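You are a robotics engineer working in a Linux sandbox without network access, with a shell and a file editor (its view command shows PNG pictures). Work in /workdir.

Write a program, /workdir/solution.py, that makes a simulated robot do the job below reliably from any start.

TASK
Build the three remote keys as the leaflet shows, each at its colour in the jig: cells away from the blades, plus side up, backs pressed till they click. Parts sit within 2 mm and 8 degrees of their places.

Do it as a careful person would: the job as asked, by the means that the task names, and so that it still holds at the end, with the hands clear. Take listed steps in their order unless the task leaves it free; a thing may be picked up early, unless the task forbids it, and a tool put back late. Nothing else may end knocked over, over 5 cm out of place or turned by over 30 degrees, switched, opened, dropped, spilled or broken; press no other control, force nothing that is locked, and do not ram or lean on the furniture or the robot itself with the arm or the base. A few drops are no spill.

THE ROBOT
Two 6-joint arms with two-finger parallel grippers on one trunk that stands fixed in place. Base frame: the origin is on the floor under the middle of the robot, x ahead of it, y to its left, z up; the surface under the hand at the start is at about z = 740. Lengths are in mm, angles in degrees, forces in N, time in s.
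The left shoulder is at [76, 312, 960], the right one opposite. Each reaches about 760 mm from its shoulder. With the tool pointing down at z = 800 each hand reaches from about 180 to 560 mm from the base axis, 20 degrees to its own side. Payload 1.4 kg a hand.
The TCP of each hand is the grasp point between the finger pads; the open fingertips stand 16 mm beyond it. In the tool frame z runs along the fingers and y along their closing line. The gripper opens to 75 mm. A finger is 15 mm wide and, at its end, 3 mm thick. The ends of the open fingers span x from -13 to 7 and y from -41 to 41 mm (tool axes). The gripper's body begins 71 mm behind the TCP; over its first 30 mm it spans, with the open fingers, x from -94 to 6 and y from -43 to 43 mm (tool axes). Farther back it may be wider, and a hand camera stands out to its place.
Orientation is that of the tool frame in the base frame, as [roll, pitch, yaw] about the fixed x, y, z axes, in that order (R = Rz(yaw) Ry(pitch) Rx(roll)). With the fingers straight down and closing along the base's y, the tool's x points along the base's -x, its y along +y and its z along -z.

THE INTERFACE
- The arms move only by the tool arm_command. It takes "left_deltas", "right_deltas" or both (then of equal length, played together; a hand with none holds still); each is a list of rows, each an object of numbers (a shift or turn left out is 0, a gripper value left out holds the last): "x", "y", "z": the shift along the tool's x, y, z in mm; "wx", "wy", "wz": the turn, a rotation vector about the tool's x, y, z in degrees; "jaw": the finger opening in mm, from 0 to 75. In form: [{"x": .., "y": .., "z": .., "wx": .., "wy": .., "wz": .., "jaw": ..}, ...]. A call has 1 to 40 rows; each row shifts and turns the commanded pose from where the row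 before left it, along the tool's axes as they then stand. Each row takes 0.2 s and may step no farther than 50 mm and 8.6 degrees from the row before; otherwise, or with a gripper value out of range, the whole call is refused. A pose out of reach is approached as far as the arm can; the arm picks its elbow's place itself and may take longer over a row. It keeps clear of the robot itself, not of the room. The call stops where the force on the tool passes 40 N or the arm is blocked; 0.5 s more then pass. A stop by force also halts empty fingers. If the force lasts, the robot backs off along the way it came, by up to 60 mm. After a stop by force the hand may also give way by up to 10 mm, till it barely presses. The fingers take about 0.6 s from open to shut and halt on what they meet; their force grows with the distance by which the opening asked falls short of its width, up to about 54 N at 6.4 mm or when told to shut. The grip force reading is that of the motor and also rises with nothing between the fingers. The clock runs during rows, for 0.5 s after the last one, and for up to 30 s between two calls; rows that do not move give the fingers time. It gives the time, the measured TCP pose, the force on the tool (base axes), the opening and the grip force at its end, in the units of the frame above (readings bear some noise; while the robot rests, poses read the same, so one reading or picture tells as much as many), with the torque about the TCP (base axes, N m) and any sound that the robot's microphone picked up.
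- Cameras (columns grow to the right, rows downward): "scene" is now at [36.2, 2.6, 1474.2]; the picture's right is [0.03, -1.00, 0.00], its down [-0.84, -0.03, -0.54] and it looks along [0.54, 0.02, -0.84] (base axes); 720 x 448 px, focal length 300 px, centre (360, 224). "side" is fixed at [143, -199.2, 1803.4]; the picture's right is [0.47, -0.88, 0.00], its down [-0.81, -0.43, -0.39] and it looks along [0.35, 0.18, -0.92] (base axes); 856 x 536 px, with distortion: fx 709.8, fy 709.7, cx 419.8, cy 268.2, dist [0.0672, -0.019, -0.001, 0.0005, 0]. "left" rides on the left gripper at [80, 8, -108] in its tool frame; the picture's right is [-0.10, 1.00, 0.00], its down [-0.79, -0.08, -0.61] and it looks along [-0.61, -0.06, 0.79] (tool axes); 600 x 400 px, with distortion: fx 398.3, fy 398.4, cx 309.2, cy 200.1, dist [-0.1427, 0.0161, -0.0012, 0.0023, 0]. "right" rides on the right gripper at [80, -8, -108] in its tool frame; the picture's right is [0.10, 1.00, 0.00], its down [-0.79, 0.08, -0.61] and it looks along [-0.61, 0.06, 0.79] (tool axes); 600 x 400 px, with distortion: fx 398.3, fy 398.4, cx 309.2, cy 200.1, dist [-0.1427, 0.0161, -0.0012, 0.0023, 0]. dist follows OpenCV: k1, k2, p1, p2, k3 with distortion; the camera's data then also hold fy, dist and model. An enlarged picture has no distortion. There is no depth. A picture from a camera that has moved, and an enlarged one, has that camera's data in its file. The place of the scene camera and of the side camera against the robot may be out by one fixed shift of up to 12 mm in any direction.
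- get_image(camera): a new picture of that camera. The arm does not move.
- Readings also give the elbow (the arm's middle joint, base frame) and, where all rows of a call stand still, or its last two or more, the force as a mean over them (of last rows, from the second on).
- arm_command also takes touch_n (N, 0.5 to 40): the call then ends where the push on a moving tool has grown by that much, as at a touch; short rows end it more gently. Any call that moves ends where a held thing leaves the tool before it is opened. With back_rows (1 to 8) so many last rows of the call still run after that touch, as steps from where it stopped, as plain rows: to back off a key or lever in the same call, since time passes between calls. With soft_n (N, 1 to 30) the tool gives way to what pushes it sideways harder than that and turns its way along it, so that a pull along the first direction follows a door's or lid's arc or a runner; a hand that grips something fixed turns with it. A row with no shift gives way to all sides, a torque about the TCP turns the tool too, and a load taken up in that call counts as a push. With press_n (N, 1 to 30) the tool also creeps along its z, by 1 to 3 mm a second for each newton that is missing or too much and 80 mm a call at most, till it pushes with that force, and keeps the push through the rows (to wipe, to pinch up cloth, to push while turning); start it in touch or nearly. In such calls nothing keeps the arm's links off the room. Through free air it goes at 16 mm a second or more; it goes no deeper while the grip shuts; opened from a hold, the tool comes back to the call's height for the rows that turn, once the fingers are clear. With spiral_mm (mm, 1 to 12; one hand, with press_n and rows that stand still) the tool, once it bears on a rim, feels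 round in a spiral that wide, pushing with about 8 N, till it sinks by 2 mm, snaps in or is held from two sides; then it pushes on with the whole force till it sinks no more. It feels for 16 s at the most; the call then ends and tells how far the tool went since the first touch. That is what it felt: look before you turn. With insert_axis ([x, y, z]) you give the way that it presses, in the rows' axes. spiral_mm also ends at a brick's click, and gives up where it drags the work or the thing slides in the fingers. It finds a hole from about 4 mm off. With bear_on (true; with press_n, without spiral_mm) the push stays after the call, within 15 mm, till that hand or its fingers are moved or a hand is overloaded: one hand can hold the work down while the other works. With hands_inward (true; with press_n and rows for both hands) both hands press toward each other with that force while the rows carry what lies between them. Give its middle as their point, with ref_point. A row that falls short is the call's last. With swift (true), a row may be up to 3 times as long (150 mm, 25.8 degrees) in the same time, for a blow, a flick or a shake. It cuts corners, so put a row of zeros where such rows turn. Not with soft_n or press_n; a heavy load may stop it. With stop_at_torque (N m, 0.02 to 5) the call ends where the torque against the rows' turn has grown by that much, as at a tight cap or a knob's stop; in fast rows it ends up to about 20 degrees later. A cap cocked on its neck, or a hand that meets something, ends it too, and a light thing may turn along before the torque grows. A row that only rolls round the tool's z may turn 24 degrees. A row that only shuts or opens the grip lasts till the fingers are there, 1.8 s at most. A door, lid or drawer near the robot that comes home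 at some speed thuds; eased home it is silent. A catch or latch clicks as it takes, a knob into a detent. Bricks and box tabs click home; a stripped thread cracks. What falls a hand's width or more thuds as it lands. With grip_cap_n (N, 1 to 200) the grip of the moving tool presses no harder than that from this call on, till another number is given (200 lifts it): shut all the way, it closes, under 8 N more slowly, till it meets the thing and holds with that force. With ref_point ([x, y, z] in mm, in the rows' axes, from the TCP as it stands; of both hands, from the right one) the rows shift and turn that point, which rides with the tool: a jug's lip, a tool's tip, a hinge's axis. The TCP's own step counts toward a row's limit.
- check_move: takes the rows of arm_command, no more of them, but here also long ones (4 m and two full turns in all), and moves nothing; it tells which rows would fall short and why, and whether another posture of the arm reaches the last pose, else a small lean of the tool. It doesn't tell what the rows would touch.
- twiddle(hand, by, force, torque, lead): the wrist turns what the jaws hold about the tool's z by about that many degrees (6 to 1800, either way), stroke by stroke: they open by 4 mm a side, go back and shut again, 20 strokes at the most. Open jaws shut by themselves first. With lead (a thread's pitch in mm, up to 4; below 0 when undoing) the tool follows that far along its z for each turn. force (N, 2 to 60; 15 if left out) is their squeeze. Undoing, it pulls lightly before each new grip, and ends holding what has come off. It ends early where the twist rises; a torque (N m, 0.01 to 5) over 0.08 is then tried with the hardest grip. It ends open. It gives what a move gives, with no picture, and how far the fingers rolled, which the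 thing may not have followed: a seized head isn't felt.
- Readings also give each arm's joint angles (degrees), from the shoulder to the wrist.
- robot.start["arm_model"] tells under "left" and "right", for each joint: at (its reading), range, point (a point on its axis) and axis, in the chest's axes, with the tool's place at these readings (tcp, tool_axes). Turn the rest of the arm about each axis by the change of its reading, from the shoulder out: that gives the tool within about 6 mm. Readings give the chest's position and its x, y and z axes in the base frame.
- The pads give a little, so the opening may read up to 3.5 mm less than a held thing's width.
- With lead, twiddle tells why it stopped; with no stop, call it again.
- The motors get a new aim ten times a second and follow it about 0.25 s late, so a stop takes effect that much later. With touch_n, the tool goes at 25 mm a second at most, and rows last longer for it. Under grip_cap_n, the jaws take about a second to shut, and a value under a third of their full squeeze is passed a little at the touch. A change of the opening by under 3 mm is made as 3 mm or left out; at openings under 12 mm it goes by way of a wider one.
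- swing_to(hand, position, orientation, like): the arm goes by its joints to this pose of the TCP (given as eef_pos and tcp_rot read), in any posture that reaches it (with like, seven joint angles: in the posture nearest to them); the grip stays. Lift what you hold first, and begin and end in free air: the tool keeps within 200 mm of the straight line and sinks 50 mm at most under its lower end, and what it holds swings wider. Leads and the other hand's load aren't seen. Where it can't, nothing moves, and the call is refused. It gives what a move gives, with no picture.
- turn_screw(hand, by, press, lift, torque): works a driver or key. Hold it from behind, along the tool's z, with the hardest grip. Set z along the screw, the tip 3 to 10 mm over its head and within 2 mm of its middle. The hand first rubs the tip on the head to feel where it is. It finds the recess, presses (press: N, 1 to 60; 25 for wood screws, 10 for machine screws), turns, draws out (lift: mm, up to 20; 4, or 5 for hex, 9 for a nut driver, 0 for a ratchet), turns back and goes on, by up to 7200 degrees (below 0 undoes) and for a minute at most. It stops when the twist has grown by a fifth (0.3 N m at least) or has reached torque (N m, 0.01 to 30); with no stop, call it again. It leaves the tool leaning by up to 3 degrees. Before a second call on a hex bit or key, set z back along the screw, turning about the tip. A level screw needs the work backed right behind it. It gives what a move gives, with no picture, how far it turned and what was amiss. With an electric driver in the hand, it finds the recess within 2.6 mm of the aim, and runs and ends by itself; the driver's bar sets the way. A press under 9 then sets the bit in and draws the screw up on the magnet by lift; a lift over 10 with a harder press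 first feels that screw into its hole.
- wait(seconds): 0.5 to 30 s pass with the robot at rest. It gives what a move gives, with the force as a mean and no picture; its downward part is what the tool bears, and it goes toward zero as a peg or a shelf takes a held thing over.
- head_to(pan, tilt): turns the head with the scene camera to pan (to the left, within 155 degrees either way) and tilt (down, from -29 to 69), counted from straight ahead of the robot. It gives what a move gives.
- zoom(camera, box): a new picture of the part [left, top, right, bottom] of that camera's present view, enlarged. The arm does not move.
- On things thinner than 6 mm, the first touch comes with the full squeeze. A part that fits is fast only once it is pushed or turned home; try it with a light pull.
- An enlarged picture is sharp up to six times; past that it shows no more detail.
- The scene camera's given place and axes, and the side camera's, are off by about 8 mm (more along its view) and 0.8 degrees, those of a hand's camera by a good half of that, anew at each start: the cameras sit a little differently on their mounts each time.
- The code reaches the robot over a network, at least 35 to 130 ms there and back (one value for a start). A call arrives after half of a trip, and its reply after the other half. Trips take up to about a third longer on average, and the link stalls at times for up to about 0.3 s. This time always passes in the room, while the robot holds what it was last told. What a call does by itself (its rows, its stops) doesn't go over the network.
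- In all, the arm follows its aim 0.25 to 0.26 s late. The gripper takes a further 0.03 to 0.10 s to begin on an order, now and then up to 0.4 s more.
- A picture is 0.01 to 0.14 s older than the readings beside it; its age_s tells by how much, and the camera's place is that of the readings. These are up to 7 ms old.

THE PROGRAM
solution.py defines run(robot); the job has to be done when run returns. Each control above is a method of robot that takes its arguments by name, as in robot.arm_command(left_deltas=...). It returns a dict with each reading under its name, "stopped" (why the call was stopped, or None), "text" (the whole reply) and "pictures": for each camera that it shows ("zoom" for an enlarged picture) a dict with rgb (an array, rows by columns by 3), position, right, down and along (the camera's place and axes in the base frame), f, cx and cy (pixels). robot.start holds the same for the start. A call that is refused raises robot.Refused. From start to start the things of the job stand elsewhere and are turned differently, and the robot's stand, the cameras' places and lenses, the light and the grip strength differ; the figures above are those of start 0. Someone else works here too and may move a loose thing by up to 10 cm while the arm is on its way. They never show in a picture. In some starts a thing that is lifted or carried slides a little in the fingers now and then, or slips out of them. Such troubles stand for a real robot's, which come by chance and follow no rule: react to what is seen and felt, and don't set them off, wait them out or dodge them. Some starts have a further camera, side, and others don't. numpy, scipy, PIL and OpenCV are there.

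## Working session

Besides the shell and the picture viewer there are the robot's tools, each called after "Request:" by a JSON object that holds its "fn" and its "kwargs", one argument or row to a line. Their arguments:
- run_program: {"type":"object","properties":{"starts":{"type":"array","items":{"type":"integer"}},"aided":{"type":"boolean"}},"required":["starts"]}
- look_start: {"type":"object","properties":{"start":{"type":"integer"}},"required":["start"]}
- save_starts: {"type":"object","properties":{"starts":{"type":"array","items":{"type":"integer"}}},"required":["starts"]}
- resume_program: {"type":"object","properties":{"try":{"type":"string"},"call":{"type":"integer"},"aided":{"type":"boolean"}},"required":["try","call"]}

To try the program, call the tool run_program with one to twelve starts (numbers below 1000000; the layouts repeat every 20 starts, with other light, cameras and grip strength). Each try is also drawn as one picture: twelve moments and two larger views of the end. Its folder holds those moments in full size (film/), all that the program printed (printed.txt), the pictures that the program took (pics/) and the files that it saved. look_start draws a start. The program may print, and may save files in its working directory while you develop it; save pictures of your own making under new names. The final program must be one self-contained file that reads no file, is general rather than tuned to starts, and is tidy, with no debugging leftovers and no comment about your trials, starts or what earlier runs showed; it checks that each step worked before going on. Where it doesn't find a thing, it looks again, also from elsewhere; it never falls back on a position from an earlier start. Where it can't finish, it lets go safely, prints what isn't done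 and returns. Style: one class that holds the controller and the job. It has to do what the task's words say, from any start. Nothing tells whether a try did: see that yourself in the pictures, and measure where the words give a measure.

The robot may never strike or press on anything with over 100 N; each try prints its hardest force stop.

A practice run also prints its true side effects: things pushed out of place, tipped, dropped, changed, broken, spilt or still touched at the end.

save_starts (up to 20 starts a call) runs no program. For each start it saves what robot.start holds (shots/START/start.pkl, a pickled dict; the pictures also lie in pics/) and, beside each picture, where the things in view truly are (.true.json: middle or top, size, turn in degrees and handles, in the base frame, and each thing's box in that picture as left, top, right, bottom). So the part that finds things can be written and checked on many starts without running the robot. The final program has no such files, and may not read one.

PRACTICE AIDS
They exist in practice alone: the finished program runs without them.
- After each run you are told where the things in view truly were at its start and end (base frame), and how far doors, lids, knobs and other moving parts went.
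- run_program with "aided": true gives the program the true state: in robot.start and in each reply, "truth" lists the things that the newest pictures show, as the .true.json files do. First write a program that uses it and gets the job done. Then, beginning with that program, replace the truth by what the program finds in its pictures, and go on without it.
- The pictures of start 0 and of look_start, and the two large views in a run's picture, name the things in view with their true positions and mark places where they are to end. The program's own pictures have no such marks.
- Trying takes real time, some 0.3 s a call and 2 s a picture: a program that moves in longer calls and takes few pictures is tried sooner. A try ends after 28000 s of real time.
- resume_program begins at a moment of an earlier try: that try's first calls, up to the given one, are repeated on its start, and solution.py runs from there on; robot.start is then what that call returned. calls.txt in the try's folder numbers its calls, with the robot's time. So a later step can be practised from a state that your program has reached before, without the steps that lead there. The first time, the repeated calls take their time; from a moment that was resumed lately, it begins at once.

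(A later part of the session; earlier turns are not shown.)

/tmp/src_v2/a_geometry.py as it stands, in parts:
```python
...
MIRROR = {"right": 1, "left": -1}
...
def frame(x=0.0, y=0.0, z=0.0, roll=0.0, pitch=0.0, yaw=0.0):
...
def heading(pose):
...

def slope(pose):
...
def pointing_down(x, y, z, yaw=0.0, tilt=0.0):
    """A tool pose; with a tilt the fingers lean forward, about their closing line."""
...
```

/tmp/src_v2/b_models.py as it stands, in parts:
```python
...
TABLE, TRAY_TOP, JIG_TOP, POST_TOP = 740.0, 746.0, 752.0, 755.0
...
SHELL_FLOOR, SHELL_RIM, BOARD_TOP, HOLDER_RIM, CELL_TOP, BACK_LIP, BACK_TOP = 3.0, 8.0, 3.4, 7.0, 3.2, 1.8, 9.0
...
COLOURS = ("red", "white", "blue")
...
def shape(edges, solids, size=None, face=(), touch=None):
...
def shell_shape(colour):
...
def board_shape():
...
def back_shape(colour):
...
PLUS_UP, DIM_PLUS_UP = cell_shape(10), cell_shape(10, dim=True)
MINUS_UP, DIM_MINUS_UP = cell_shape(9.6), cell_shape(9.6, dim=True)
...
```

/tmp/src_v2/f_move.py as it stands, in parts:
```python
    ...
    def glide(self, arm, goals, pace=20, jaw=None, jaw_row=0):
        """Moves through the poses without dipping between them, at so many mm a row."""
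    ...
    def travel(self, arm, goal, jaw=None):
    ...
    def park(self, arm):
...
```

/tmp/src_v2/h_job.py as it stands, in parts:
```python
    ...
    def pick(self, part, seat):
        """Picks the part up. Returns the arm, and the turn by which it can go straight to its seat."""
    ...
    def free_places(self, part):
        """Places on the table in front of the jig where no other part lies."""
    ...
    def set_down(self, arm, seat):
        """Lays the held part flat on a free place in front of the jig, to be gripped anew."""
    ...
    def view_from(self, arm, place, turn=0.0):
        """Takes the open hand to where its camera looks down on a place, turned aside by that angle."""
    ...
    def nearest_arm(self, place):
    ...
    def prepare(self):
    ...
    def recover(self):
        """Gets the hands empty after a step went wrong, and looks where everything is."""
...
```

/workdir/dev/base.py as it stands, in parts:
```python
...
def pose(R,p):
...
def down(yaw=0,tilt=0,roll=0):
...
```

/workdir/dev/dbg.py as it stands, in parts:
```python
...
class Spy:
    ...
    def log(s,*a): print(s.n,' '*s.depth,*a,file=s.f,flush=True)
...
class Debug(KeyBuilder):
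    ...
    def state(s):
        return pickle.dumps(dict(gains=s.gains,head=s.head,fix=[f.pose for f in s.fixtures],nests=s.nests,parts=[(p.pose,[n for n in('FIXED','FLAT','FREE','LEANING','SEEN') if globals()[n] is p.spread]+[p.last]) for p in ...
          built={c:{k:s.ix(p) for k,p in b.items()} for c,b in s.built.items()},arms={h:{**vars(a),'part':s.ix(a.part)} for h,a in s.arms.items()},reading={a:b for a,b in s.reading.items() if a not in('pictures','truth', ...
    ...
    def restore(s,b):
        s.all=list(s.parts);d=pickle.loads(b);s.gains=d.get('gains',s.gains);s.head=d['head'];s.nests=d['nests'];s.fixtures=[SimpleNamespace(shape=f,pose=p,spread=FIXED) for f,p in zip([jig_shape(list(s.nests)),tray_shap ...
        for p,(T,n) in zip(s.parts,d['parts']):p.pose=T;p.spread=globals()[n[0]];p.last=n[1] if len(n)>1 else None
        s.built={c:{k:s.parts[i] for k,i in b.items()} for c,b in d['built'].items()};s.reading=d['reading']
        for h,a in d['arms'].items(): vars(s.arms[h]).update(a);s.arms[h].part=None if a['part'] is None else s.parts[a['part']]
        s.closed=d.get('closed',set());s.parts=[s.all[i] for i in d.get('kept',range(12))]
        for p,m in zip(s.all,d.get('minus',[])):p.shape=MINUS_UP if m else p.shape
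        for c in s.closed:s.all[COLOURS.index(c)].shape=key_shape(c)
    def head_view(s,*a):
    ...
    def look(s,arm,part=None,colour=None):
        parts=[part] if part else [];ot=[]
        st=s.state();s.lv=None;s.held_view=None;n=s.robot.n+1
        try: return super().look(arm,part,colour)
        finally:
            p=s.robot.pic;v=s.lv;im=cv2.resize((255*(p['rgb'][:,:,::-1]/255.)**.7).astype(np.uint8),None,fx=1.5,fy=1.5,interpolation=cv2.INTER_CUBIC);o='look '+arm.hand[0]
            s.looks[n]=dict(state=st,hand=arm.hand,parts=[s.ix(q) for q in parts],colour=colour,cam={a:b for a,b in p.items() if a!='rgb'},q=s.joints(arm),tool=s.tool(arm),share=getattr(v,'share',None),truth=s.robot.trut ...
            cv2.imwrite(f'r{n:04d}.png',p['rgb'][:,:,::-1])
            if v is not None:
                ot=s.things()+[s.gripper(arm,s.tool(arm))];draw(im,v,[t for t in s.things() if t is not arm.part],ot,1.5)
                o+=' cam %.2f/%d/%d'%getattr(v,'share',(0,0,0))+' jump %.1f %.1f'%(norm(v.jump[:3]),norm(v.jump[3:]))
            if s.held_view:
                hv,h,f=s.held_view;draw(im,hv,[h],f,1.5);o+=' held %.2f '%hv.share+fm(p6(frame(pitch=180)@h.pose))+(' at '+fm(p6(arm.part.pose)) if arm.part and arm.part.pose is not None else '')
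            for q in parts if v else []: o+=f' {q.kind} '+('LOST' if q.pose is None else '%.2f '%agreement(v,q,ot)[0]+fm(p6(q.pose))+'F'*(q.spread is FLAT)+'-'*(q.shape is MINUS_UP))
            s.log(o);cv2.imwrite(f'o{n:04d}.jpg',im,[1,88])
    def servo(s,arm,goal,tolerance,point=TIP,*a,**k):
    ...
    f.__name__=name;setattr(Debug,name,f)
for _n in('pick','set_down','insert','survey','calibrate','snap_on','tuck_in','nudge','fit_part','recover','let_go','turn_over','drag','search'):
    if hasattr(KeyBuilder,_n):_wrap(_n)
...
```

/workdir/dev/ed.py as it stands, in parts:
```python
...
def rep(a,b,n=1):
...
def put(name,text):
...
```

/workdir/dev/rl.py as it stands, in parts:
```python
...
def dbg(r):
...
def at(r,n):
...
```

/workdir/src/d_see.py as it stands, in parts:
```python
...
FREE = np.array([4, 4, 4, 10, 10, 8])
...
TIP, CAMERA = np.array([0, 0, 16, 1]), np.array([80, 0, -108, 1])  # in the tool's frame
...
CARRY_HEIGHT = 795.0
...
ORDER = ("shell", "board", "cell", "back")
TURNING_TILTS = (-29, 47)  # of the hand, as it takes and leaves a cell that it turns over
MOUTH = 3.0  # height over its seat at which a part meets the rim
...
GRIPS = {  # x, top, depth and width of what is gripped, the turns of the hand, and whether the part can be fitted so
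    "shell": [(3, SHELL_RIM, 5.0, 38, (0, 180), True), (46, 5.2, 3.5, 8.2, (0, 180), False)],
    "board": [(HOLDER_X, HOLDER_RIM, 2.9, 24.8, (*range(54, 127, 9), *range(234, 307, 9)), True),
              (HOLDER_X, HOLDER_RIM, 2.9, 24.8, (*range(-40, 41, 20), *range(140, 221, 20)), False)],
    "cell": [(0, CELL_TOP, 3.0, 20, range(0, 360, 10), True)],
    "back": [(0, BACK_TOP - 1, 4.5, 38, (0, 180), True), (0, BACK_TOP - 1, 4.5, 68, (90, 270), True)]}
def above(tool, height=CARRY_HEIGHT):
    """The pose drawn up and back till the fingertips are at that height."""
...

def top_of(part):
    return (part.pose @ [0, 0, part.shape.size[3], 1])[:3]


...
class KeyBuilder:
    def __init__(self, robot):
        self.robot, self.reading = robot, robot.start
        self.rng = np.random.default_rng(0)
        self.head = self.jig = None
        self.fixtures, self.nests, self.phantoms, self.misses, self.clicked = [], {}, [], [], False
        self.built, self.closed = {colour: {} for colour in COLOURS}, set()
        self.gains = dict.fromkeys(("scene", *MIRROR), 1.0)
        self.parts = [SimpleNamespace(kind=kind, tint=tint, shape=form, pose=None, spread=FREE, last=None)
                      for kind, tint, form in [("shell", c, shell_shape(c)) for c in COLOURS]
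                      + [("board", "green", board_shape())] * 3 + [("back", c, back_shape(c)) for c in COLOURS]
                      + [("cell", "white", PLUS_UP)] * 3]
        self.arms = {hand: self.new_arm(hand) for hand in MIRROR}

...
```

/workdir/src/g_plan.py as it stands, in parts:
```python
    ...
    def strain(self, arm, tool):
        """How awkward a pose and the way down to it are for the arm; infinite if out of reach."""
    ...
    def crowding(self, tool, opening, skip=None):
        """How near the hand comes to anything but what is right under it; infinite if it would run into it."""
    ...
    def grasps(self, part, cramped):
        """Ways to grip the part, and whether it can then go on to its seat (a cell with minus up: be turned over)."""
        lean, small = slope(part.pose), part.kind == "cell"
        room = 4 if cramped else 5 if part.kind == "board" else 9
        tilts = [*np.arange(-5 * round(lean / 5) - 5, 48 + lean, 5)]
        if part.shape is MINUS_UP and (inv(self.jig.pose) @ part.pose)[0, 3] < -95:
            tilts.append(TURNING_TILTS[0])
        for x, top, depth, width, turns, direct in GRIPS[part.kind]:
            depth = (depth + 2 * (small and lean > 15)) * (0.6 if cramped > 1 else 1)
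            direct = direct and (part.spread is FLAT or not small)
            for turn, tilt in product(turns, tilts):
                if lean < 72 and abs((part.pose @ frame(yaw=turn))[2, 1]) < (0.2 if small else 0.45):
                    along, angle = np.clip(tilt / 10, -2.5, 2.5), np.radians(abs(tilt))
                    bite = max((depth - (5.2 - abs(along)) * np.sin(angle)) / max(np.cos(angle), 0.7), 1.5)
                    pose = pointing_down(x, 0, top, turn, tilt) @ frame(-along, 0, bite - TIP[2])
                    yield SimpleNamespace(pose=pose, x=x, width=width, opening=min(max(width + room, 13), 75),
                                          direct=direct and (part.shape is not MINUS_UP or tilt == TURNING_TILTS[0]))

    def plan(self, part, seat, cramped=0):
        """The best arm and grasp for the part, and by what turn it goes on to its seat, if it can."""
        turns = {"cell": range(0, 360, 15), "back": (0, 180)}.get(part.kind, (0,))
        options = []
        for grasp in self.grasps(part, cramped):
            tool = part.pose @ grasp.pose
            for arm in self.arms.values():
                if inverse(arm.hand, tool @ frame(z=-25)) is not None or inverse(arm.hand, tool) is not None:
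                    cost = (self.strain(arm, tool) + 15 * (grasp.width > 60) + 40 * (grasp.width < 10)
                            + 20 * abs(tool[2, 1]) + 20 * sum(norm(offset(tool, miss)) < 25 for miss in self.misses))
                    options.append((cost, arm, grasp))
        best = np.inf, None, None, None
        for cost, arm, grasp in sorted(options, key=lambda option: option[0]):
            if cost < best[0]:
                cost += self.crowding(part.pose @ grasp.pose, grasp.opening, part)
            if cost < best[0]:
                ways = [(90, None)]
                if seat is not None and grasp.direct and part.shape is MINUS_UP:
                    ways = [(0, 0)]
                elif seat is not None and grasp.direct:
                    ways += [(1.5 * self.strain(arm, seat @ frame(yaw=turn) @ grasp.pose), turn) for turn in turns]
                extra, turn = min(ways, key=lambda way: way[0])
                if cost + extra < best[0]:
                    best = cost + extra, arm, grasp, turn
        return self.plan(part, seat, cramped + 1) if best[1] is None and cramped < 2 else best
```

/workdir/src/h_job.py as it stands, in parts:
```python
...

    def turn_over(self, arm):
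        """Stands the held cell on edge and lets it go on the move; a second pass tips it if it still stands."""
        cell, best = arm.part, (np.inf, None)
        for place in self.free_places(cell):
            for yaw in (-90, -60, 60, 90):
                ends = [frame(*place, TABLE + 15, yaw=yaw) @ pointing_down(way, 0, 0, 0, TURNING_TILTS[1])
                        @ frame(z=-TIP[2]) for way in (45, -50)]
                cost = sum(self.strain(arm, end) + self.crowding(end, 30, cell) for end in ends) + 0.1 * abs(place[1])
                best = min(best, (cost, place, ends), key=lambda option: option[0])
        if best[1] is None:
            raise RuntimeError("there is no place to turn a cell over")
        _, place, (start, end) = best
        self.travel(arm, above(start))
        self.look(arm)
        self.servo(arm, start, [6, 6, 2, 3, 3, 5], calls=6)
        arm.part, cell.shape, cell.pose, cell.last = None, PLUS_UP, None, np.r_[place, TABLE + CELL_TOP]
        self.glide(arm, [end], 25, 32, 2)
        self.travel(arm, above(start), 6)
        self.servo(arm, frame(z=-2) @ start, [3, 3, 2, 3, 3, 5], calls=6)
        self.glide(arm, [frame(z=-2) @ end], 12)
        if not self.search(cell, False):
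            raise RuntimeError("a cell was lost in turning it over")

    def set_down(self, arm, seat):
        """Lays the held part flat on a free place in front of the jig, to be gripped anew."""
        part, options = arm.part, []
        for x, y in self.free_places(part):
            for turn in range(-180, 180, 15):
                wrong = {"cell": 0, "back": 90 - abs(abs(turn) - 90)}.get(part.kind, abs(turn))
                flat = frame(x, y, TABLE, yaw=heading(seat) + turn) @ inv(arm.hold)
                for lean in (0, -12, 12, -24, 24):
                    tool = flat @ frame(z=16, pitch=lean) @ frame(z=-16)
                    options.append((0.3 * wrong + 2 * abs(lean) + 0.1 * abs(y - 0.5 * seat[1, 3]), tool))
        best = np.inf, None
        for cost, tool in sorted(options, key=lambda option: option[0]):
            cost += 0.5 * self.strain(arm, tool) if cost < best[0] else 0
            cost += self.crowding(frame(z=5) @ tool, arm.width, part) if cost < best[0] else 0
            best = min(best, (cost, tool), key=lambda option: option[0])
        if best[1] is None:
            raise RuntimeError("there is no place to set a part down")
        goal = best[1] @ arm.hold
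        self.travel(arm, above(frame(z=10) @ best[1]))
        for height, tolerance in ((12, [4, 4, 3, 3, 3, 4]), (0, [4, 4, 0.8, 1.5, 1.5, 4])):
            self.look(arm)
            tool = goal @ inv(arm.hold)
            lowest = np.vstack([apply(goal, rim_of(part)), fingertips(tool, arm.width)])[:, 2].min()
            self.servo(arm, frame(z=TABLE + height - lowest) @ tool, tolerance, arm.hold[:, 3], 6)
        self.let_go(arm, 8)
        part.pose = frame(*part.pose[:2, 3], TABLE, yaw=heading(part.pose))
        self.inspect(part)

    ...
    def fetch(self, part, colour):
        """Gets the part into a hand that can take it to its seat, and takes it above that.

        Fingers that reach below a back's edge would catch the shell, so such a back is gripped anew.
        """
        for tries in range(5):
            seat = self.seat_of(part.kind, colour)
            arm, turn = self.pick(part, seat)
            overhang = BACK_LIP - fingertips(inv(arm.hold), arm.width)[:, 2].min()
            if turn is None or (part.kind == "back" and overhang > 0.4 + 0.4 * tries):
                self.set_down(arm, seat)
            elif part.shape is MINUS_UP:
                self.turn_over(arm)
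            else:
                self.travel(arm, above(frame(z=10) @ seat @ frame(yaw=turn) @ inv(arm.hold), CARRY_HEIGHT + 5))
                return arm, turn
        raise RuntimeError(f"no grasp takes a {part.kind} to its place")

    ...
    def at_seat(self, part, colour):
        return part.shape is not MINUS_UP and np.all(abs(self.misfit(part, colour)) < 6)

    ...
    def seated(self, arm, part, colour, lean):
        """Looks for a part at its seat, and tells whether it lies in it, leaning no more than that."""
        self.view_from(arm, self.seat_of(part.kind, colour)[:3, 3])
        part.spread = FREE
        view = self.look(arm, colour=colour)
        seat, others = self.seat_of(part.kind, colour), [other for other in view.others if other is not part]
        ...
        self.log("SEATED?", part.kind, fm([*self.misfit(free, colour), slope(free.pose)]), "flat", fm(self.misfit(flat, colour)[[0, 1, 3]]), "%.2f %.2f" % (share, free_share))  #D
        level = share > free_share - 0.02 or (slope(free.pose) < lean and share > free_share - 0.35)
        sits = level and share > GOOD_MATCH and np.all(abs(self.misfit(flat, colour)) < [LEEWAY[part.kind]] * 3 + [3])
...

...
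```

View /workdir/view/a.png

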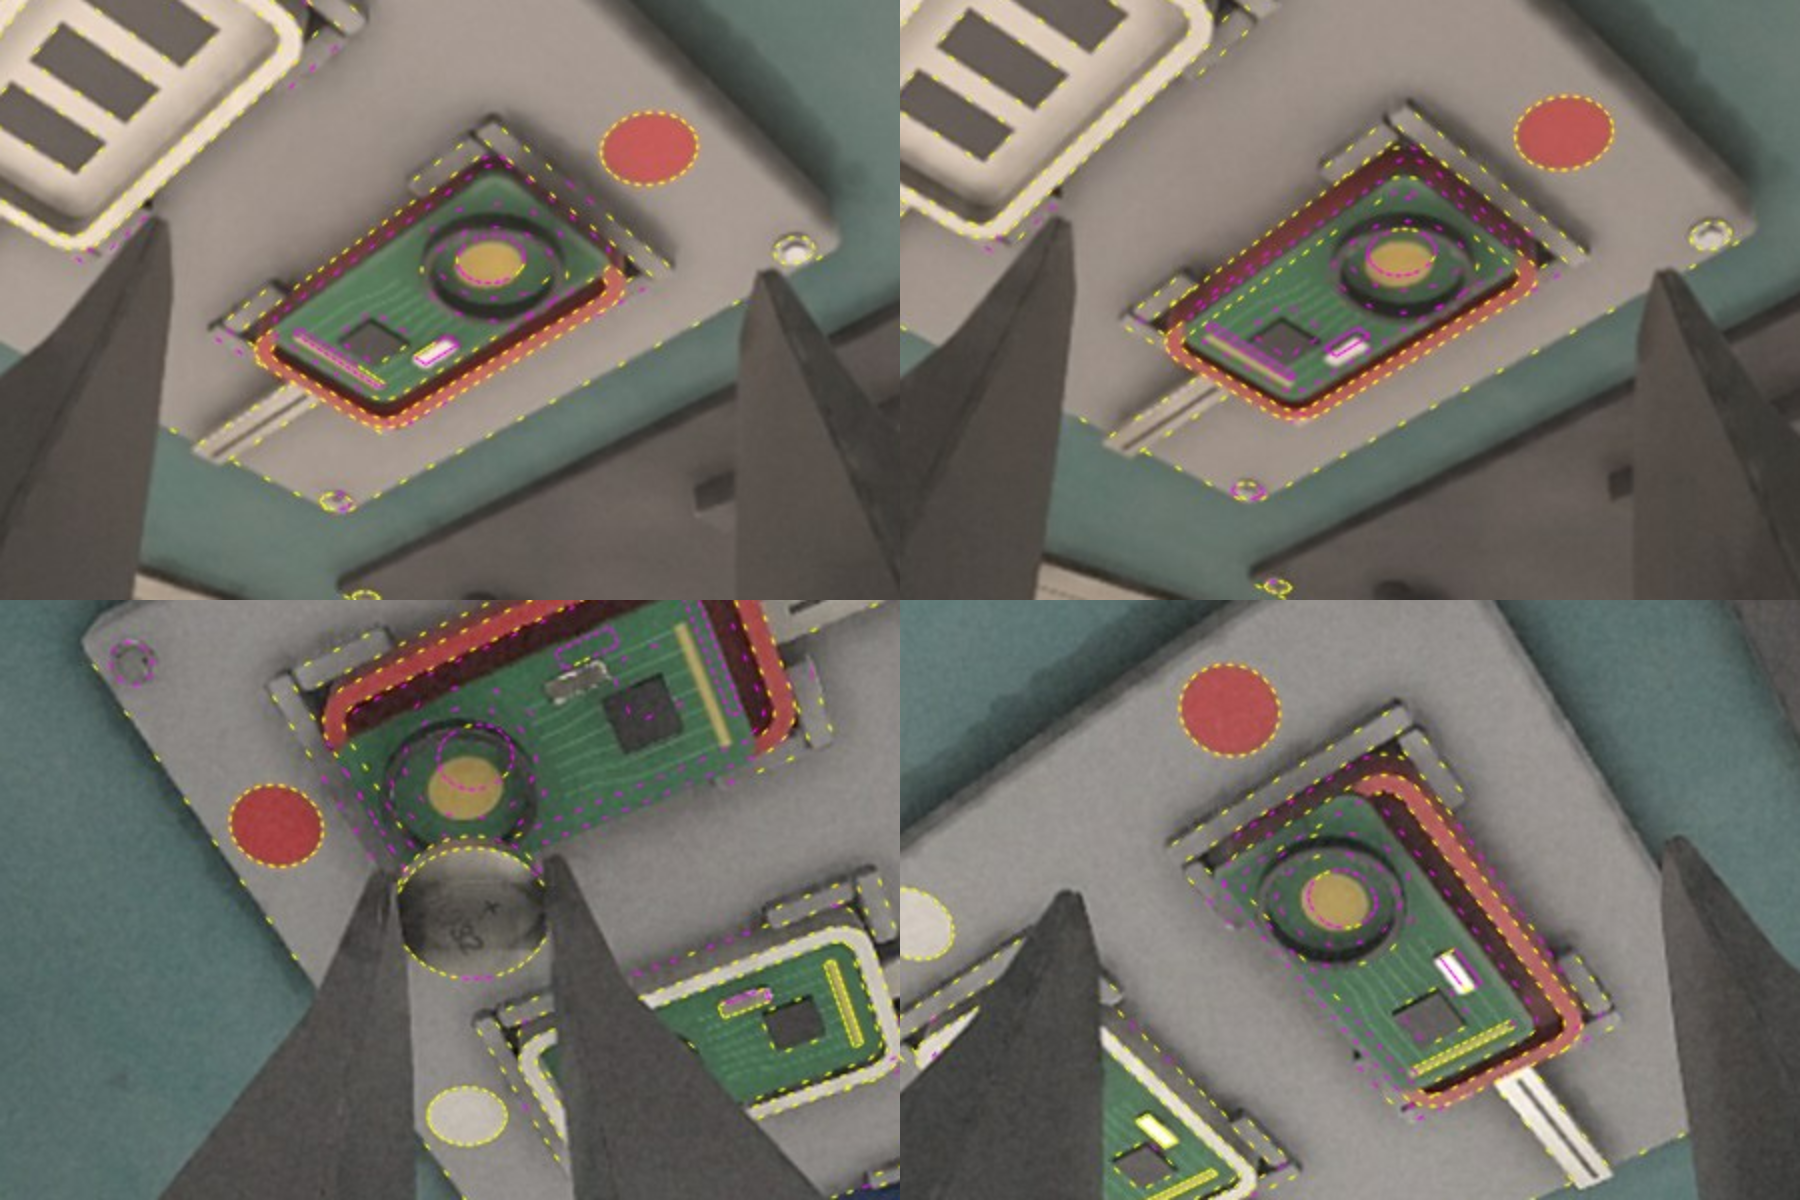

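```bash
cd /workdir && grep -H "SEATED? shell" runs/04[1-9]_*/log.txt runs/03[6-9]_*/log.txt | awk -F: '{split($2,w," "); if (w[1]<260) print}' | awk '{a=$(NF-1);b=$NF; if (a<b-0.05 || a<0.66) print}' | sed 's/runs.//; s/.log.txt//; s/  */ /g' | cut -c1-130
cd dev && cat > e1.py <<'E'
from ed import *
rep('''        self.parts = [SimpleNamespace(kind=kind, tint=tint, shape=form, pose=None, spread=FREE, last=None)
                      for kind, tint, form in [("shell", c, shell_shape(c)) for c in COLOURS]
                      + [("board", "green", board_shape())] * 3 + [("back", c, back_shape(c)) for c in COLOURS]
                      + [("cell", "white", PLUS_UP)] * 3]
''','''        self.parts = ([new_part("shell", c, shell_shape(c), shell_shape(c)) for c in COLOURS]
                      + [new_part("board", "green", board_shape(), board_shape()) for _ in COLOURS]
                      + [new_part("back", c, back_shape(c), back_shape(c)) for c in COLOURS]
                      + [new_part("cell", "white", PLUS_UP, MINUS_UP) for _ in COLOURS])
''')
rep('''def top_of(part):''','''def new_part(kind, tint, *faces):
    """A part, with the shapes that it shows when it lies the right way up and upside down."""
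    return SimpleNamespace(kind=kind, tint=tint, faces=faces, shape=faces[0], pose=None, spread=FREE, last=None)


def overturned(part):
    return part.shape is part.faces[1]


def top_of(part):''')
rep('elif part.shape is MINUS_UP:','elif overturned(part):')
rep('return part.shape is not MINUS_UP and np.all','return not overturned(part) and np.all')
rep('if part.shape is MINUS_UP and (inv','if overturned(part) and (inv')
rep('grasp.direct and part.shape is MINUS_UP:','grasp.direct and overturned(part):')
rep('''                    yield SimpleNamespace(pose=pose, x=x, width=width, opening=min(max(width + room, 13), 75),
                                          direct=direct and (part.shape is not MINUS_UP or tilt == TURNING_TILTS[0]))''','''                    turning = tilt == TURNING_TILT and (part.kind != "shell" or turn == 0)
                    yield SimpleNamespace(pose=pose, x=x, width=width, opening=min(max(width + room, 13), 75),
                                          direct=direct and (turning or not overturned(part)))''')
rep('tilts.append(TURNING_TILTS[0])','tilts.append(TURNING_TILT)')
rep('TURNING_TILTS = (-29, 47)  # of the hand, as it takes and leaves a cell that it turns over','TURNING_TILT = -29  # of the hand, as it takes a part to turn it over')
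rep('''(a cell with minus up: be turned over)''','''(if upside down: be turned over)''')
rep('''in GRIPS[part.kind]:''','''in GRIPS["plate" if part.kind == "board" and overturned(part) else part.kind]:''')
rep('''    "cell": [(0, CELL_TOP, 3.0''','''    "plate": [(0, 4.8, 3.6, 30.6, (0, 180), True), (0, 4.8, 3.6, 60.6, (90, 270), False)],
    "cell": [(0, CELL_TOP, 3.0''')
put('turn_over','''
    def turn_over(self, arm):
        """Stands the held part on edge and lets it go on the move; a second pass tips it if it still stands."""
        part, best = arm.part, (np.inf, None)
        radius = (sum(part.shape.size[:2]) - arm.width) / 2
        for place in self.free_places(part):
            for yaw in (-90, -60, 60, 90):
                ends = [frame(*place, TABLE + 4 + 1.1 * radius, yaw=yaw) @ pointing_down(way, 0, 0, 0, 42 + radius / 2)
                        @ frame(z=-TIP[2]) for way in (35 + radius, radius - 60)]
                cost = sum(self.strain(arm, end) + self.crowding(end, 50, part) for end in ends) + 0.1 * abs(place[1])
                best = min(best, (cost, place, ends), key=lambda option: option[0])
        if best[1] is None:
            raise RuntimeError(f"there is no place to turn a {part.kind} over")
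        _, place, (start, end) = best
        self.travel(arm, above(start, CARRY_HEIGHT + radius - 10))
        self.look(arm)
        self.servo(arm, start, [6, 6, 2, 3, 3, 5], calls=6)
        arm.part, part.shape, part.pose, part.last = None, part.faces[0], None, np.r_[place, TABLE + part.shape.size[3]]
        self.glide(arm, [end], 25, arm.width + 12, 2)
        self.travel(arm, above(start), 6)
        self.servo(arm, frame(z=-2) @ start, [3, 3, 2, 3, 3, 5], calls=6)
        self.glide(arm, [frame(z=-2) @ end], 12)
        if not self.search(part, False):
            raise RuntimeError(f"a {part.kind} was lost in turning it over")
''')
rep('''        level = share > free_share - 0.02 or (slope(free.pose) < lean and share > free_share - 0.35)''','''        margin = 0.1 if part.kind == "board" else 0.35
        level = share > free_share - (margin if slope(free.pose) < lean else 0.02)''')
s=open('dbg.py').read()
s=s.replace("minus=[p.shape is MINUS_UP for p in s.all]","minus=[overturned(p) for p in s.all]").replace("p.shape=MINUS_UP if m else p.shape","p.shape=p.faces[1] if m else p.shape").replace("'-'*(q.shape is MINUS_UP)","'-'*overturned(q)")
open('dbg.py','w').write(s)
open('m4.py','w').write('''
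# turns upright parts over, to get pictures of their undersides
def main(k):
    k.prepare();GRIPS["plate"]=[(0,3.4,2.9,30.6,(0,180),True)]
    real=k.search
    for i in (3,7,0):
        p=k.all[i]
        try:
            arm,_=k.pick(p,None);k.set_down(arm,k.jig.pose)
            p.faces=p.faces[::-1]
            for _ in range(3):
                arm,turn=k.pick(p,k.jig.pose)
                if turn is not None:break
                k.set_down(arm,k.jig.pose)
            def search(part,e):
                for t in (0,50,-50):
                    a=k.nearest_arm(part.last);k.view_from(a,part.last,t);k.look(a)
                return True
            k.search=search;k.turn_over(arm);k.search=real
            for a in k.arms.values():k.park(a)
            k.head_view();k.log([(t['name'],t['centre'],t['tilt']) for t in k.robot.truth if t['centre'][0]<k.jig.pose[0,3]-80])
        except Trouble as e: print(e);k.search=real;k.recover()
''')
E
python3 e1.py; cd ..; python3 dev/mk.py m4
```

```text
036_start65:157 SEATED? shell [1.7 -0.4 1.9 -0.4 4.2] flat [3.9 0.3 0.8] 0.61 0.91
```

Request:
{"fn": "run_program", "kwargs": {
  "starts": [150,151,152],
  "aided": true
}}

```text
start 150: the program ran to its end; ended at 128 s after 110 calls; force stops 0; side effects: none; picture: runs/050_start150/film.png
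truly, at the start (base frame, mm): key shell middle [541.0, 91.0, 759.0], turned -90.0 degrees; circuit board middle [495.0, -332.0, 759.0], turned -94.0 degrees; coin cell middle [639.0, 149.0, 757.0], turned -94.0 degrees; key shell middle [523.0, 33.0, 759.0], turned -96.0 degrees; circuit board middle [491.0, -396.0, 759.0], turned -94.0 degrees; coin cell middle [634.0, 103.0, 748.0], turned -85.0 degrees; key shell middle [549.0, 155.0, 759.0], turned -88.0 degrees; circuit board middle [493.0, -455.0, 759.0], turned -90.0 degrees; coin cell middle [633.0, 42.0, 748.0], turned -99.0 degrees; key back middle [708.0, -447.0, 744.0], turned 17.0 degrees; key back middle [600.0, -216.0, 756.0], turned 7.0 degrees; key back middle [581.0, -402.0, 754.0], turned -94.0 degrees
truly, at the end (base frame, mm): key shell middle [541.0, 91.0, 759.0], turned -90.0 degrees; circuit board middle [495.0, -332.0, 759.0], turned -94.0 degrees; coin cell middle [639.0, 149.0, 757.0], turned -94.0 degrees; key shell middle [523.0, 33.0, 759.0], turned -96.0 degrees; circuit board middle [398.0, -85.0, 744.0], turned -94.0 degrees; coin cell middle [634.0, 103.0, 748.0], turned -85.0 degrees; key shell middle [549.0, 155.0, 759.0], turned -88.0 degrees; circuit board middle [493.0, -455.0, 759.0], turned -90.0 degrees; coin cell middle [633.0, 42.0, 748.0], turned -99.0 degrees; key back middle [708.0, -447.0, 744.0], turned 17.0 degrees; key back middle [600.0, -216.0, 756.0], turned 7.0 degrees; key back middle [581.0, -402.0, 754.0], turned -94.0 degrees; leaflet middle [795.0, -126.0, 873.0], turned -95.0 degrees
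Traceback (most recent call last):
  File "solution.py", line 1867, in run
    try: main(k)
         ~~~~^^^
  File "solution.py", line 1888, in main
    k.search=search;k.turn_over(arm);k.search=real
                    ~~~~~~~~~~~^^^^^
  File "solution.py", line 1857, in f
    try: return getattr(KeyBuilder,name)(s,*a,**k)
                ~~~~~~~~~~~~~~~~~~~~~~~~^^^^^^^^^^
  File "solution.py", line 1426, in turn_over
    radius = (sum(part.shape.size[:2]) - arm.width) / 2
                  ^^^^^^^^^^
AttributeError: 'NoneType' object has no attribute 'shape'

start 151: the program ran to its end; ended at 123 s after 112 calls; force stops 0; side effects: none; picture: runs/050_start151/film.png
truly, at the start (base frame, mm): key shell middle [457.0, 239.0, 759.0], turned -88.0 degrees; circuit board middle [455.0, -187.0, 759.0], turned -88.0 degrees; coin cell middle [551.0, 306.0, 757.0], turned -88.0 degrees; key shell middle [446.0, 182.0, 759.0], turned -88.0 degrees; circuit board middle [456.0, -247.0, 759.0], turned -95.0 degrees; coin cell middle [555.0, 220.0, 748.0], turned -88.0 degrees; key shell middle [460.0, 299.0, 759.0], turned -94.0 degrees; circuit board middle [472.0, -309.0, 759.0], turned -86.0 degrees; coin cell middle [555.0, 178.0, 757.0], turned -88.0 degrees; key back middle [573.0, -439.0, 744.0], turned 139.0 degrees; key back middle [601.0, -161.0, 747.0], turned 53.0 degrees; key back middle [707.0, -283.0, 744.0], turned -126.0 degrees
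truly, at the end (base frame, mm): key shell middle [457.0, 239.0, 759.0], turned -88.0 degrees; circuit board middle [455.0, -187.0, 759.0], turned -88.0 degrees; coin cell middle [551.0, 306.0, 757.0], turned -88.0 degrees; key shell middle [446.0, 182.0, 759.0], turned -88.0 degrees; circuit board middle [336.0, -5.0, 744.0], turned -88.0 degrees; coin cell middle [555.0, 220.0, 748.0], turned -88.0 degrees; key shell middle [460.0, 299.0, 759.0], turned -94.0 degrees; circuit board middle [472.0, -309.0, 759.0], turned -86.0 degrees; coin cell middle [555.0, 178.0, 757.0], turned -88.0 degrees; key back middle [573.0, -439.0, 744.0], turned 139.0 degrees; key back middle [601.0, -161.0, 747.0], turned 53.0 degrees; key back middle [707.0, -283.0, 744.0], turned -126.0 degrees; leaflet middle [763.0, 5.0, 873.0], turned -86.0 degrees
Traceback (most recent call last):
  File "solution.py", line 1867, in run
    try: main(k)
         ~~~~^^^
  File "solution.py", line 1888, in main
    k.search=search;k.turn_over(arm);k.search=real
                    ~~~~~~~~~~~^^^^^
  File "solution.py", line 1857, in f
    try: return getattr(KeyBuilder,name)(s,*a,**k)
                ~~~~~~~~~~~~~~~~~~~~~~~~^^^^^^^^^^
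  File "solution.py", line 1426, in turn_over
    radius = (sum(part.shape.size[:2]) - arm.width) / 2
                  ^^^^^^^^^^
AttributeError: 'NoneType' object has no attribute 'shape'

start 152: the program ran to its end; ended at 162 s after 150 calls; force stops 0; side effects: none; picture: runs/050_start152/film.png
truly, at the start (base frame, mm): key shell middle [501.0, 129.0, 759.0], turned -87.0 degrees; circuit board middle [481.0, -302.0, 759.0], turned -91.0 degrees; coin cell middle [592.0, 184.0, 754.0], turned -85.0 degrees; key shell middle [507.0, 65.0, 759.0], turned -88.0 degrees; circuit board middle [484.0, -371.0, 759.0], turned -98.0 degrees; coin cell middle [582.0, 129.0, 748.0], turned -86.0 degrees; key shell middle [512.0, 193.0, 759.0], turned -98.0 degrees; circuit board middle [483.0, -424.0, 759.0], turned -91.0 degrees; coin cell middle [598.0, 53.0, 757.0], turned -91.0 degrees; key back middle [688.0, -320.0, 744.0], turned 166.0 degrees; key back middle [578.0, -193.0, 756.0], turned -50.0 degrees; key back middle [570.0, -367.0, 754.0], turned -91.0 degrees
truly, at the end (base frame, mm): key shell middle [501.0, 129.0, 759.0], turned -87.0 degrees; circuit board middle [481.0, -302.0, 759.0], turned -91.0 degrees; coin cell middle [592.0, 184.0, 754.0], turned -85.0 degrees; key shell middle [507.0, 65.0, 759.0], turned -88.0 degrees; circuit board middle [370.0, -48.0, 744.0], turned -91.0 degrees; coin cell middle [582.0, 129.0, 748.0], turned -86.0 degrees; key shell middle [512.0, 193.0, 759.0], turned -98.0 degrees; circuit board middle [483.0, -424.0, 759.0], turned -91.0 degrees; coin cell middle [598.0, 53.0, 757.0], turned -91.0 degrees; key back middle [688.0, -320.0, 744.0], turned 166.0 degrees; key back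 middle [578.0, -193.0, 756.0], turned -50.0 degrees; key back middle [570.0, -367.0, 754.0], turned -91.0 degrees; leaflet middle [751.0, -42.0, 873.0], turned -90.0 degrees
Traceback (most recent call last):
  File "solution.py", line 1867, in run
    try: main(k)
         ~~~~^^^
  File "solution.py", line 1888, in main
    k.search=search;k.turn_over(arm);k.search=real
                    ~~~~~~~~~~~^^^^^
  File "solution.py", line 1857, in f
    try: return getattr(KeyBuilder,name)(s,*a,**k)
                ~~~~~~~~~~~~~~~~~~~~~~~~^^^^^^^^^^
  File "solution.py", line 1426, in turn_over
    radius = (sum(part.shape.size[:2]) - arm.width) / 2
                  ^^^^^^^^^^
AttributeError: 'NoneType' object has no attribute 'shape'
```

```bash
cd /workdir/dev && cat > q1.py <<'E'
from rl import *
d=dbg('050_start152');n=max(d['looks']);k,arm,pic,parts=at('050_start152',n)
for x in (310,350,400):
  for y in (-200,-100,0,100):
    print(x,y,end=' ')
    for yaw in range(-180,180,15):
        c=[k.strain(a,pointing_down(x,y,742,yaw,-29)@frame(z=-16)) for a in k.arms.values()]
        print('%4s'%('.' if min(c)==np.inf else 'RL'[np.argmin(c)]+'%d'%min(c)),end='')
    print()
print('       ',''.join('%4d'%y for y in range(-180,180,15)))
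for r in (10,19,30,34):
 for x in (310,400):
  for y in (-200,-100,0,100):
    print(r,x,y,[[('%.0f'%sum(k.strain(a,e)+k.crowding(e,50) for e in [frame(x,y,TABLE+4+1.1*r,yaw=yaw)@pointing_down(w,0,0,0,42+r/2)@frame(z=-16) for w in (35+r,r-60)])) for yaw in (-90,-60,-30,0,30,60,90)] for a in [k.arms['right']]])
E
python3 q1.py
```

```text
310 -200    .   .   .   .   . R38 R37 R35 R34 R33 R33 R38 R41   .   . R40 R37 R32 R33 R34 R36 R37 R49   .
310 -100    .   .   .   .   .   . R46 R37 R36 R34 R33 R40   .   . L58 L37 L47   . R40 R33 R35 R36 R38   .
310 0    . L38 L36 L35 L42   .   . R47 R37 R36 R35   .   .   . L35 L36 L38   .   .   . R42 R35 R37 R41
310 100    . L45 L37 L36 L34 L33 L39   . R42 R37 R65   .   . L38 L33 L35 L36 L38   .   .   .   .   .   .
350 -200    .   .   .   .   . R40 R37 R35 R34 R33 R40   .   .   .   .   . R43 R36 R34 R35 R36 R38   .   .
350 -100    . L38 L52   .   .   . R44 R37 R35 R34 R40   .   .   .   . L41 L43   .   . R35 R35 R37 R40   .
350 0    . L42 L37 L35 L51   .   . R43 R37 R35 R51   .   .   . L45 L36 L37 L49   .   . R49 R36 R37 R48
350 100    .   . L38 L36 L35 L34 L44   . R38 R44   .   .   .   . L38 L34 L36 L37 L49   .   .   . R47 R41
400 -200    .   .   .   .   . R41 R37 R35 R34 R44   .   .   .   .   .   .   . R45 R34 R35 R37 R43   .   .
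400 -100    . L42   .   .   .   . R42 R37 R35 R41   .   .   .   .   .   . L40   .   . R40 R36 R37 R48   .
400 0    . L50 L38 L36   .   .   . R40 R37 R53   .   .   .   .   . L45 L37 L44   .   .   . R36 R38   .
400 100    .   . L41 L37 L35 L39   .   . R42   .   .   .   .   .   . L38 L36 L37 L47   .   .   . R73 R48
        -180-165-150-135-120-105 -90 -75 -60 -45 -30 -15   0  15  30  45  60  75  90 105 120 135 150 165
10 310 -200 [['inf', 'inf', 'inf', 'inf', 'inf', '108', 'inf']]
10 310 -100 [['inf', 'inf', 'inf', 'inf', 'inf', '108', '107']]
10 310 0 [['inf', 'inf', 'inf', 'inf', 'inf', '97', '103']]
10 310 100 [['inf', 'inf', 'inf', 'inf', 'inf', '95', '101']]
10 400 -200 [['inf', '127', '112', '111', '111', '113', '124']]
10 400 -100 [['inf', 'inf', '115', '108', '103', '109', '108']]
10 400 0 [['inf', 'inf', '109', 'inf', '104', '98', '105']]
10 400 100 [['inf', 'inf', 'inf', 'inf', '97', 'inf', '102']]
19 310 -200 [['inf', 'inf', 'inf', 'inf', 'inf', '117', 'inf']]
19 310 -100 [['inf', 'inf', 'inf', 'inf', 'inf', '118', '116']]
19 310 0 [['inf', 'inf', 'inf', 'inf', 'inf', '107', '112']]
19 310 100 [['inf', 'inf', 'inf', 'inf', 'inf', '104', '109']]
19 400 -200 [['inf', '129', '112', '113', '113', '113', 'inf']]
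19 400 -100 [['inf', 'inf', '116', '108', '105', '109', '117']]
19 400 0 [['inf', 'inf', '118', 'inf', '104', '107', '113']]
19 400 100 [['inf', 'inf', 'inf', 'inf', '106', '111', '111']]
30 310 -200 [['inf', 'inf', 'inf', 'inf', 'inf', '129', 'inf']]
30 310 -100 [['inf', 'inf', 'inf', 'inf', 'inf', '130', '127']]
30 310 0 [['inf', 'inf', 'inf', 'inf', 'inf', '118', '122']]
30 310 100 [['inf', 'inf', 'inf', 'inf', 'inf', '115', '120']]
30 400 -200 [['inf', '141', '123', '124', '124', '123', 'inf']]
30 400 -100 [['inf', 'inf', '126', '119', '116', '120', '128']]
30 400 0 [['inf', 'inf', '129', '121', '115', '117', '124']]
30 400 100 [['inf', 'inf', 'inf', '122', '116', '116', '121']]
34 310 -200 [['inf', 'inf', 'inf', 'inf', 'inf', '134', 'inf']]
34 310 -100 [['inf', 'inf', 'inf', 'inf', 'inf', '134', '131']]
34 310 0 [['inf', 'inf', 'inf', 'inf', 'inf', '122', '126']]
34 310 100 [['inf', 'inf', 'inf', 'inf', 'inf', '119', '124']]
34 400 -200 [['inf', '145', '126', '128', '128', '127', 'inf']]
34 400 -100 [['inf', 'inf', '130', '122', '120', '123', '132']]
34 400 0 [['inf', 'inf', '133', '124', '119', '121', '128']]
34 400 100 [['inf', 'inf', 'inf', '126', '120', '120', '125']]
```

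```bash
cd /workdir/dev && cat > e1.py <<'E'
from ed import *
rep('''        part, options = arm.part, []
        for x, y in self.free_places(part):''','''        part, options = arm.part, []
        handy = -60 * MIRROR[arm.hand] if overturned(part) else heading(seat)
        for x, y in self.free_places(part):''')
rep('yaw=heading(seat) + turn) @ inv(arm.hold)','yaw=handy + turn) @ inv(arm.hold)')
s=open('m4.py').read()
s=s.replace('''arm,_=k.pick(p,None);k.set_down(arm,k.jig.pose)
            p.faces=p.faces[::-1]''','''arm,_=k.pick(p,None);p.faces=p.faces[::-1];k.set_down(arm,k.jig.pose)''')
open('m4.py','w').write(s)
E
python3 e1.py; cd ..; python3 dev/mk.py m4
```

```text
(no output)
```

Request:
{"fn": "run_program", "kwargs": {
  "starts": [150,151,152],
  "aided": true
}}

```text
start 150: the program ran to its end; ended at 324 s after 259 calls; force stops 0; side effects: none; picture: runs/051_start150/film.png
truly, at the start (base frame, mm): key shell middle [541.0, 91.0, 759.0], turned -90.0 degrees; circuit board middle [495.0, -332.0, 759.0], turned -94.0 degrees; coin cell middle [639.0, 149.0, 757.0], turned -94.0 degrees; key shell middle [523.0, 33.0, 759.0], turned -96.0 degrees; circuit board middle [491.0, -396.0, 759.0], turned -94.0 degrees; coin cell middle [634.0, 103.0, 748.0], turned -85.0 degrees; key shell middle [549.0, 155.0, 759.0], turned -88.0 degrees; circuit board middle [493.0, -455.0, 759.0], turned -90.0 degrees; coin cell middle [633.0, 42.0, 748.0], turned -99.0 degrees; key back middle [708.0, -447.0, 744.0], turned 17.0 degrees; key back middle [600.0, -216.0, 756.0], turned 7.0 degrees; key back middle [581.0, -402.0, 754.0], turned -94.0 degrees
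truly, at the end (base frame, mm): key shell middle [420.0, -174.0, 744.0], turned -150.0 degrees; circuit board middle [495.0, -332.0, 759.0], turned -94.0 degrees; coin cell middle [639.0, 149.0, 757.0], turned -94.0 degrees; key shell middle [523.0, 33.0, 759.0], turned -96.0 degrees; circuit board middle [424.0, 69.0, 744.0], turned 176.0 degrees; coin cell middle [634.0, 103.0, 748.0], turned -85.0 degrees; key shell middle [549.0, 155.0, 759.0], turned -88.0 degrees; circuit board middle [493.0, -455.0, 759.0], turned -90.0 degrees; coin cell middle [633.0, 42.0, 748.0], turned -99.0 degrees; key back middle [708.0, -447.0, 744.0], turned 17.0 degrees; key back middle [408.0, 114.0, 749.0], turned -20.0 degrees; key back middle [581.0, -402.0, 754.0], turned -94.0 degrees

start 151: the program ran to its end; ended at 267 s after 204 calls; force stops 0; side effects: none; picture: runs/051_start151/film.png
truly, at the start (base frame, mm): key shell middle [457.0, 239.0, 759.0], turned -88.0 degrees; circuit board middle [455.0, -187.0, 759.0], turned -88.0 degrees; coin cell middle [551.0, 306.0, 757.0], turned -88.0 degrees; key shell middle [446.0, 182.0, 759.0], turned -88.0 degrees; circuit board middle [456.0, -247.0, 759.0], turned -95.0 degrees; coin cell middle [555.0, 220.0, 748.0], turned -88.0 degrees; key shell middle [460.0, 299.0, 759.0], turned -94.0 degrees; circuit board middle [472.0, -309.0, 759.0], turned -86.0 degrees; coin cell middle [555.0, 178.0, 757.0], turned -88.0 degrees; key back middle [573.0, -439.0, 744.0], turned 139.0 degrees; key back middle [601.0, -161.0, 747.0], turned 53.0 degrees; key back middle [707.0, -283.0, 744.0], turned -126.0 degrees
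truly, at the end (base frame, mm):

start 152: the program ran to its end; ended at 218 s after 174 calls; force stops 0; side effects: none; picture: runs/051_start152/film.png
truly, at the start (base frame, mm): key shell middle [501.0, 129.0, 759.0], turned -87.0 degrees; circuit board middle [481.0, -302.0, 759.0], turned -91.0 degrees; coin cell middle [592.0, 184.0, 754.0], turned -85.0 degrees; key shell middle [507.0, 65.0, 759.0], turned -88.0 degrees; circuit board middle [484.0, -371.0, 759.0], turned -98.0 degrees; coin cell middle [582.0, 129.0, 748.0], turned -86.0 degrees; key shell middle [512.0, 193.0, 759.0], turned -98.0 degrees; circuit board middle [483.0, -424.0, 759.0], turned -91.0 degrees; coin cell middle [598.0, 53.0, 757.0], turned -91.0 degrees; key back middle [688.0, -320.0, 744.0], turned 166.0 degrees; key back middle [578.0, -193.0, 756.0], turned -50.0 degrees; key back middle [570.0, -367.0, 754.0], turned -91.0 degrees
truly, at the end (base frame, mm): key shell middle [394.0, -185.0, 744.0], turned -151.0 degrees; circuit board middle [481.0, -302.0, 759.0], turned -91.0 degrees; coin cell middle [592.0, 184.0, 754.0], turned -85.0 degrees; key shell middle [507.0, 65.0, 759.0], turned -88.0 degrees; circuit board middle [484.0, -371.0, 759.0], turned -97.0 degrees; coin cell middle [582.0, 129.0, 748.0], turned -86.0 degrees; key shell middle [512.0, 193.0, 759.0], turned -98.0 degrees; circuit board middle [483.0, -424.0, 759.0], turned -91.0 degrees; coin cell middle [598.0, 53.0, 757.0], turned -91.0 degrees; key back middle [688.0, -320.0, 744.0], turned 166.0 degrees; key back middle [372.0, -6.0, 744.0], turned -23.0 degrees; key back middle [570.0, -367.0, 754.0], turned -91.0 degrees
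the fingers have missed a board
```

```bash
cd /workdir && grep -h "^[0-9]*  \[(\|TURN_OVER\|SOUND\|SET_DOWN" runs/051_*/log.txt | cut -c1-230; python3 - <<'E'
import cv2,numpy as np,glob
ims=[]
for r in (150,151,152):
    f=sorted(glob.glob(f'runs/051_start{r}/h*.png'));ims.append(cv2.imread(f[-1])[500:896,1000:2100])
cv2.imwrite('view/a.png',np.vstack(ims))
E
```

```text
29  SET_DOWN right 
87  TURN_OVER right
115  [('circuit board', [424.0, 70.0, 744.0], 0)]
136  SET_DOWN right 
158  TURN_OVER right
184  [('circuit board', [424.0, 69.0, 744.0], 0), ('key back', [408.0, 114.0, 749.0], 167)]
200  SET_DOWN left 
228  TURN_OVER left
259  [('key shell', [420.0, -174.0, 744.0], 0), ('circuit board', [424.0, 69.0, 744.0], 0), ('key back', [408.0, 114.0, 749.0], 167)]
29  SET_DOWN right 
51  TURN_OVER right
76  [('circuit board', [350.0, -21.0, 743.0], 174)]
89  SET_DOWN right 
112  TURN_OVER right
152  SET_DOWN left 
174  TURN_OVER left
55  SET_DOWN right 
79  TURN_OVER right
108  [('key back', [372.0, -6.0, 744.0], 180)]
122  SET_DOWN left 
146  TURN_OVER left
174  [('key shell', [394.0, -185.0, 744.0], 0), ('key back', [372.0, -6.0, 744.0], 180)]
```

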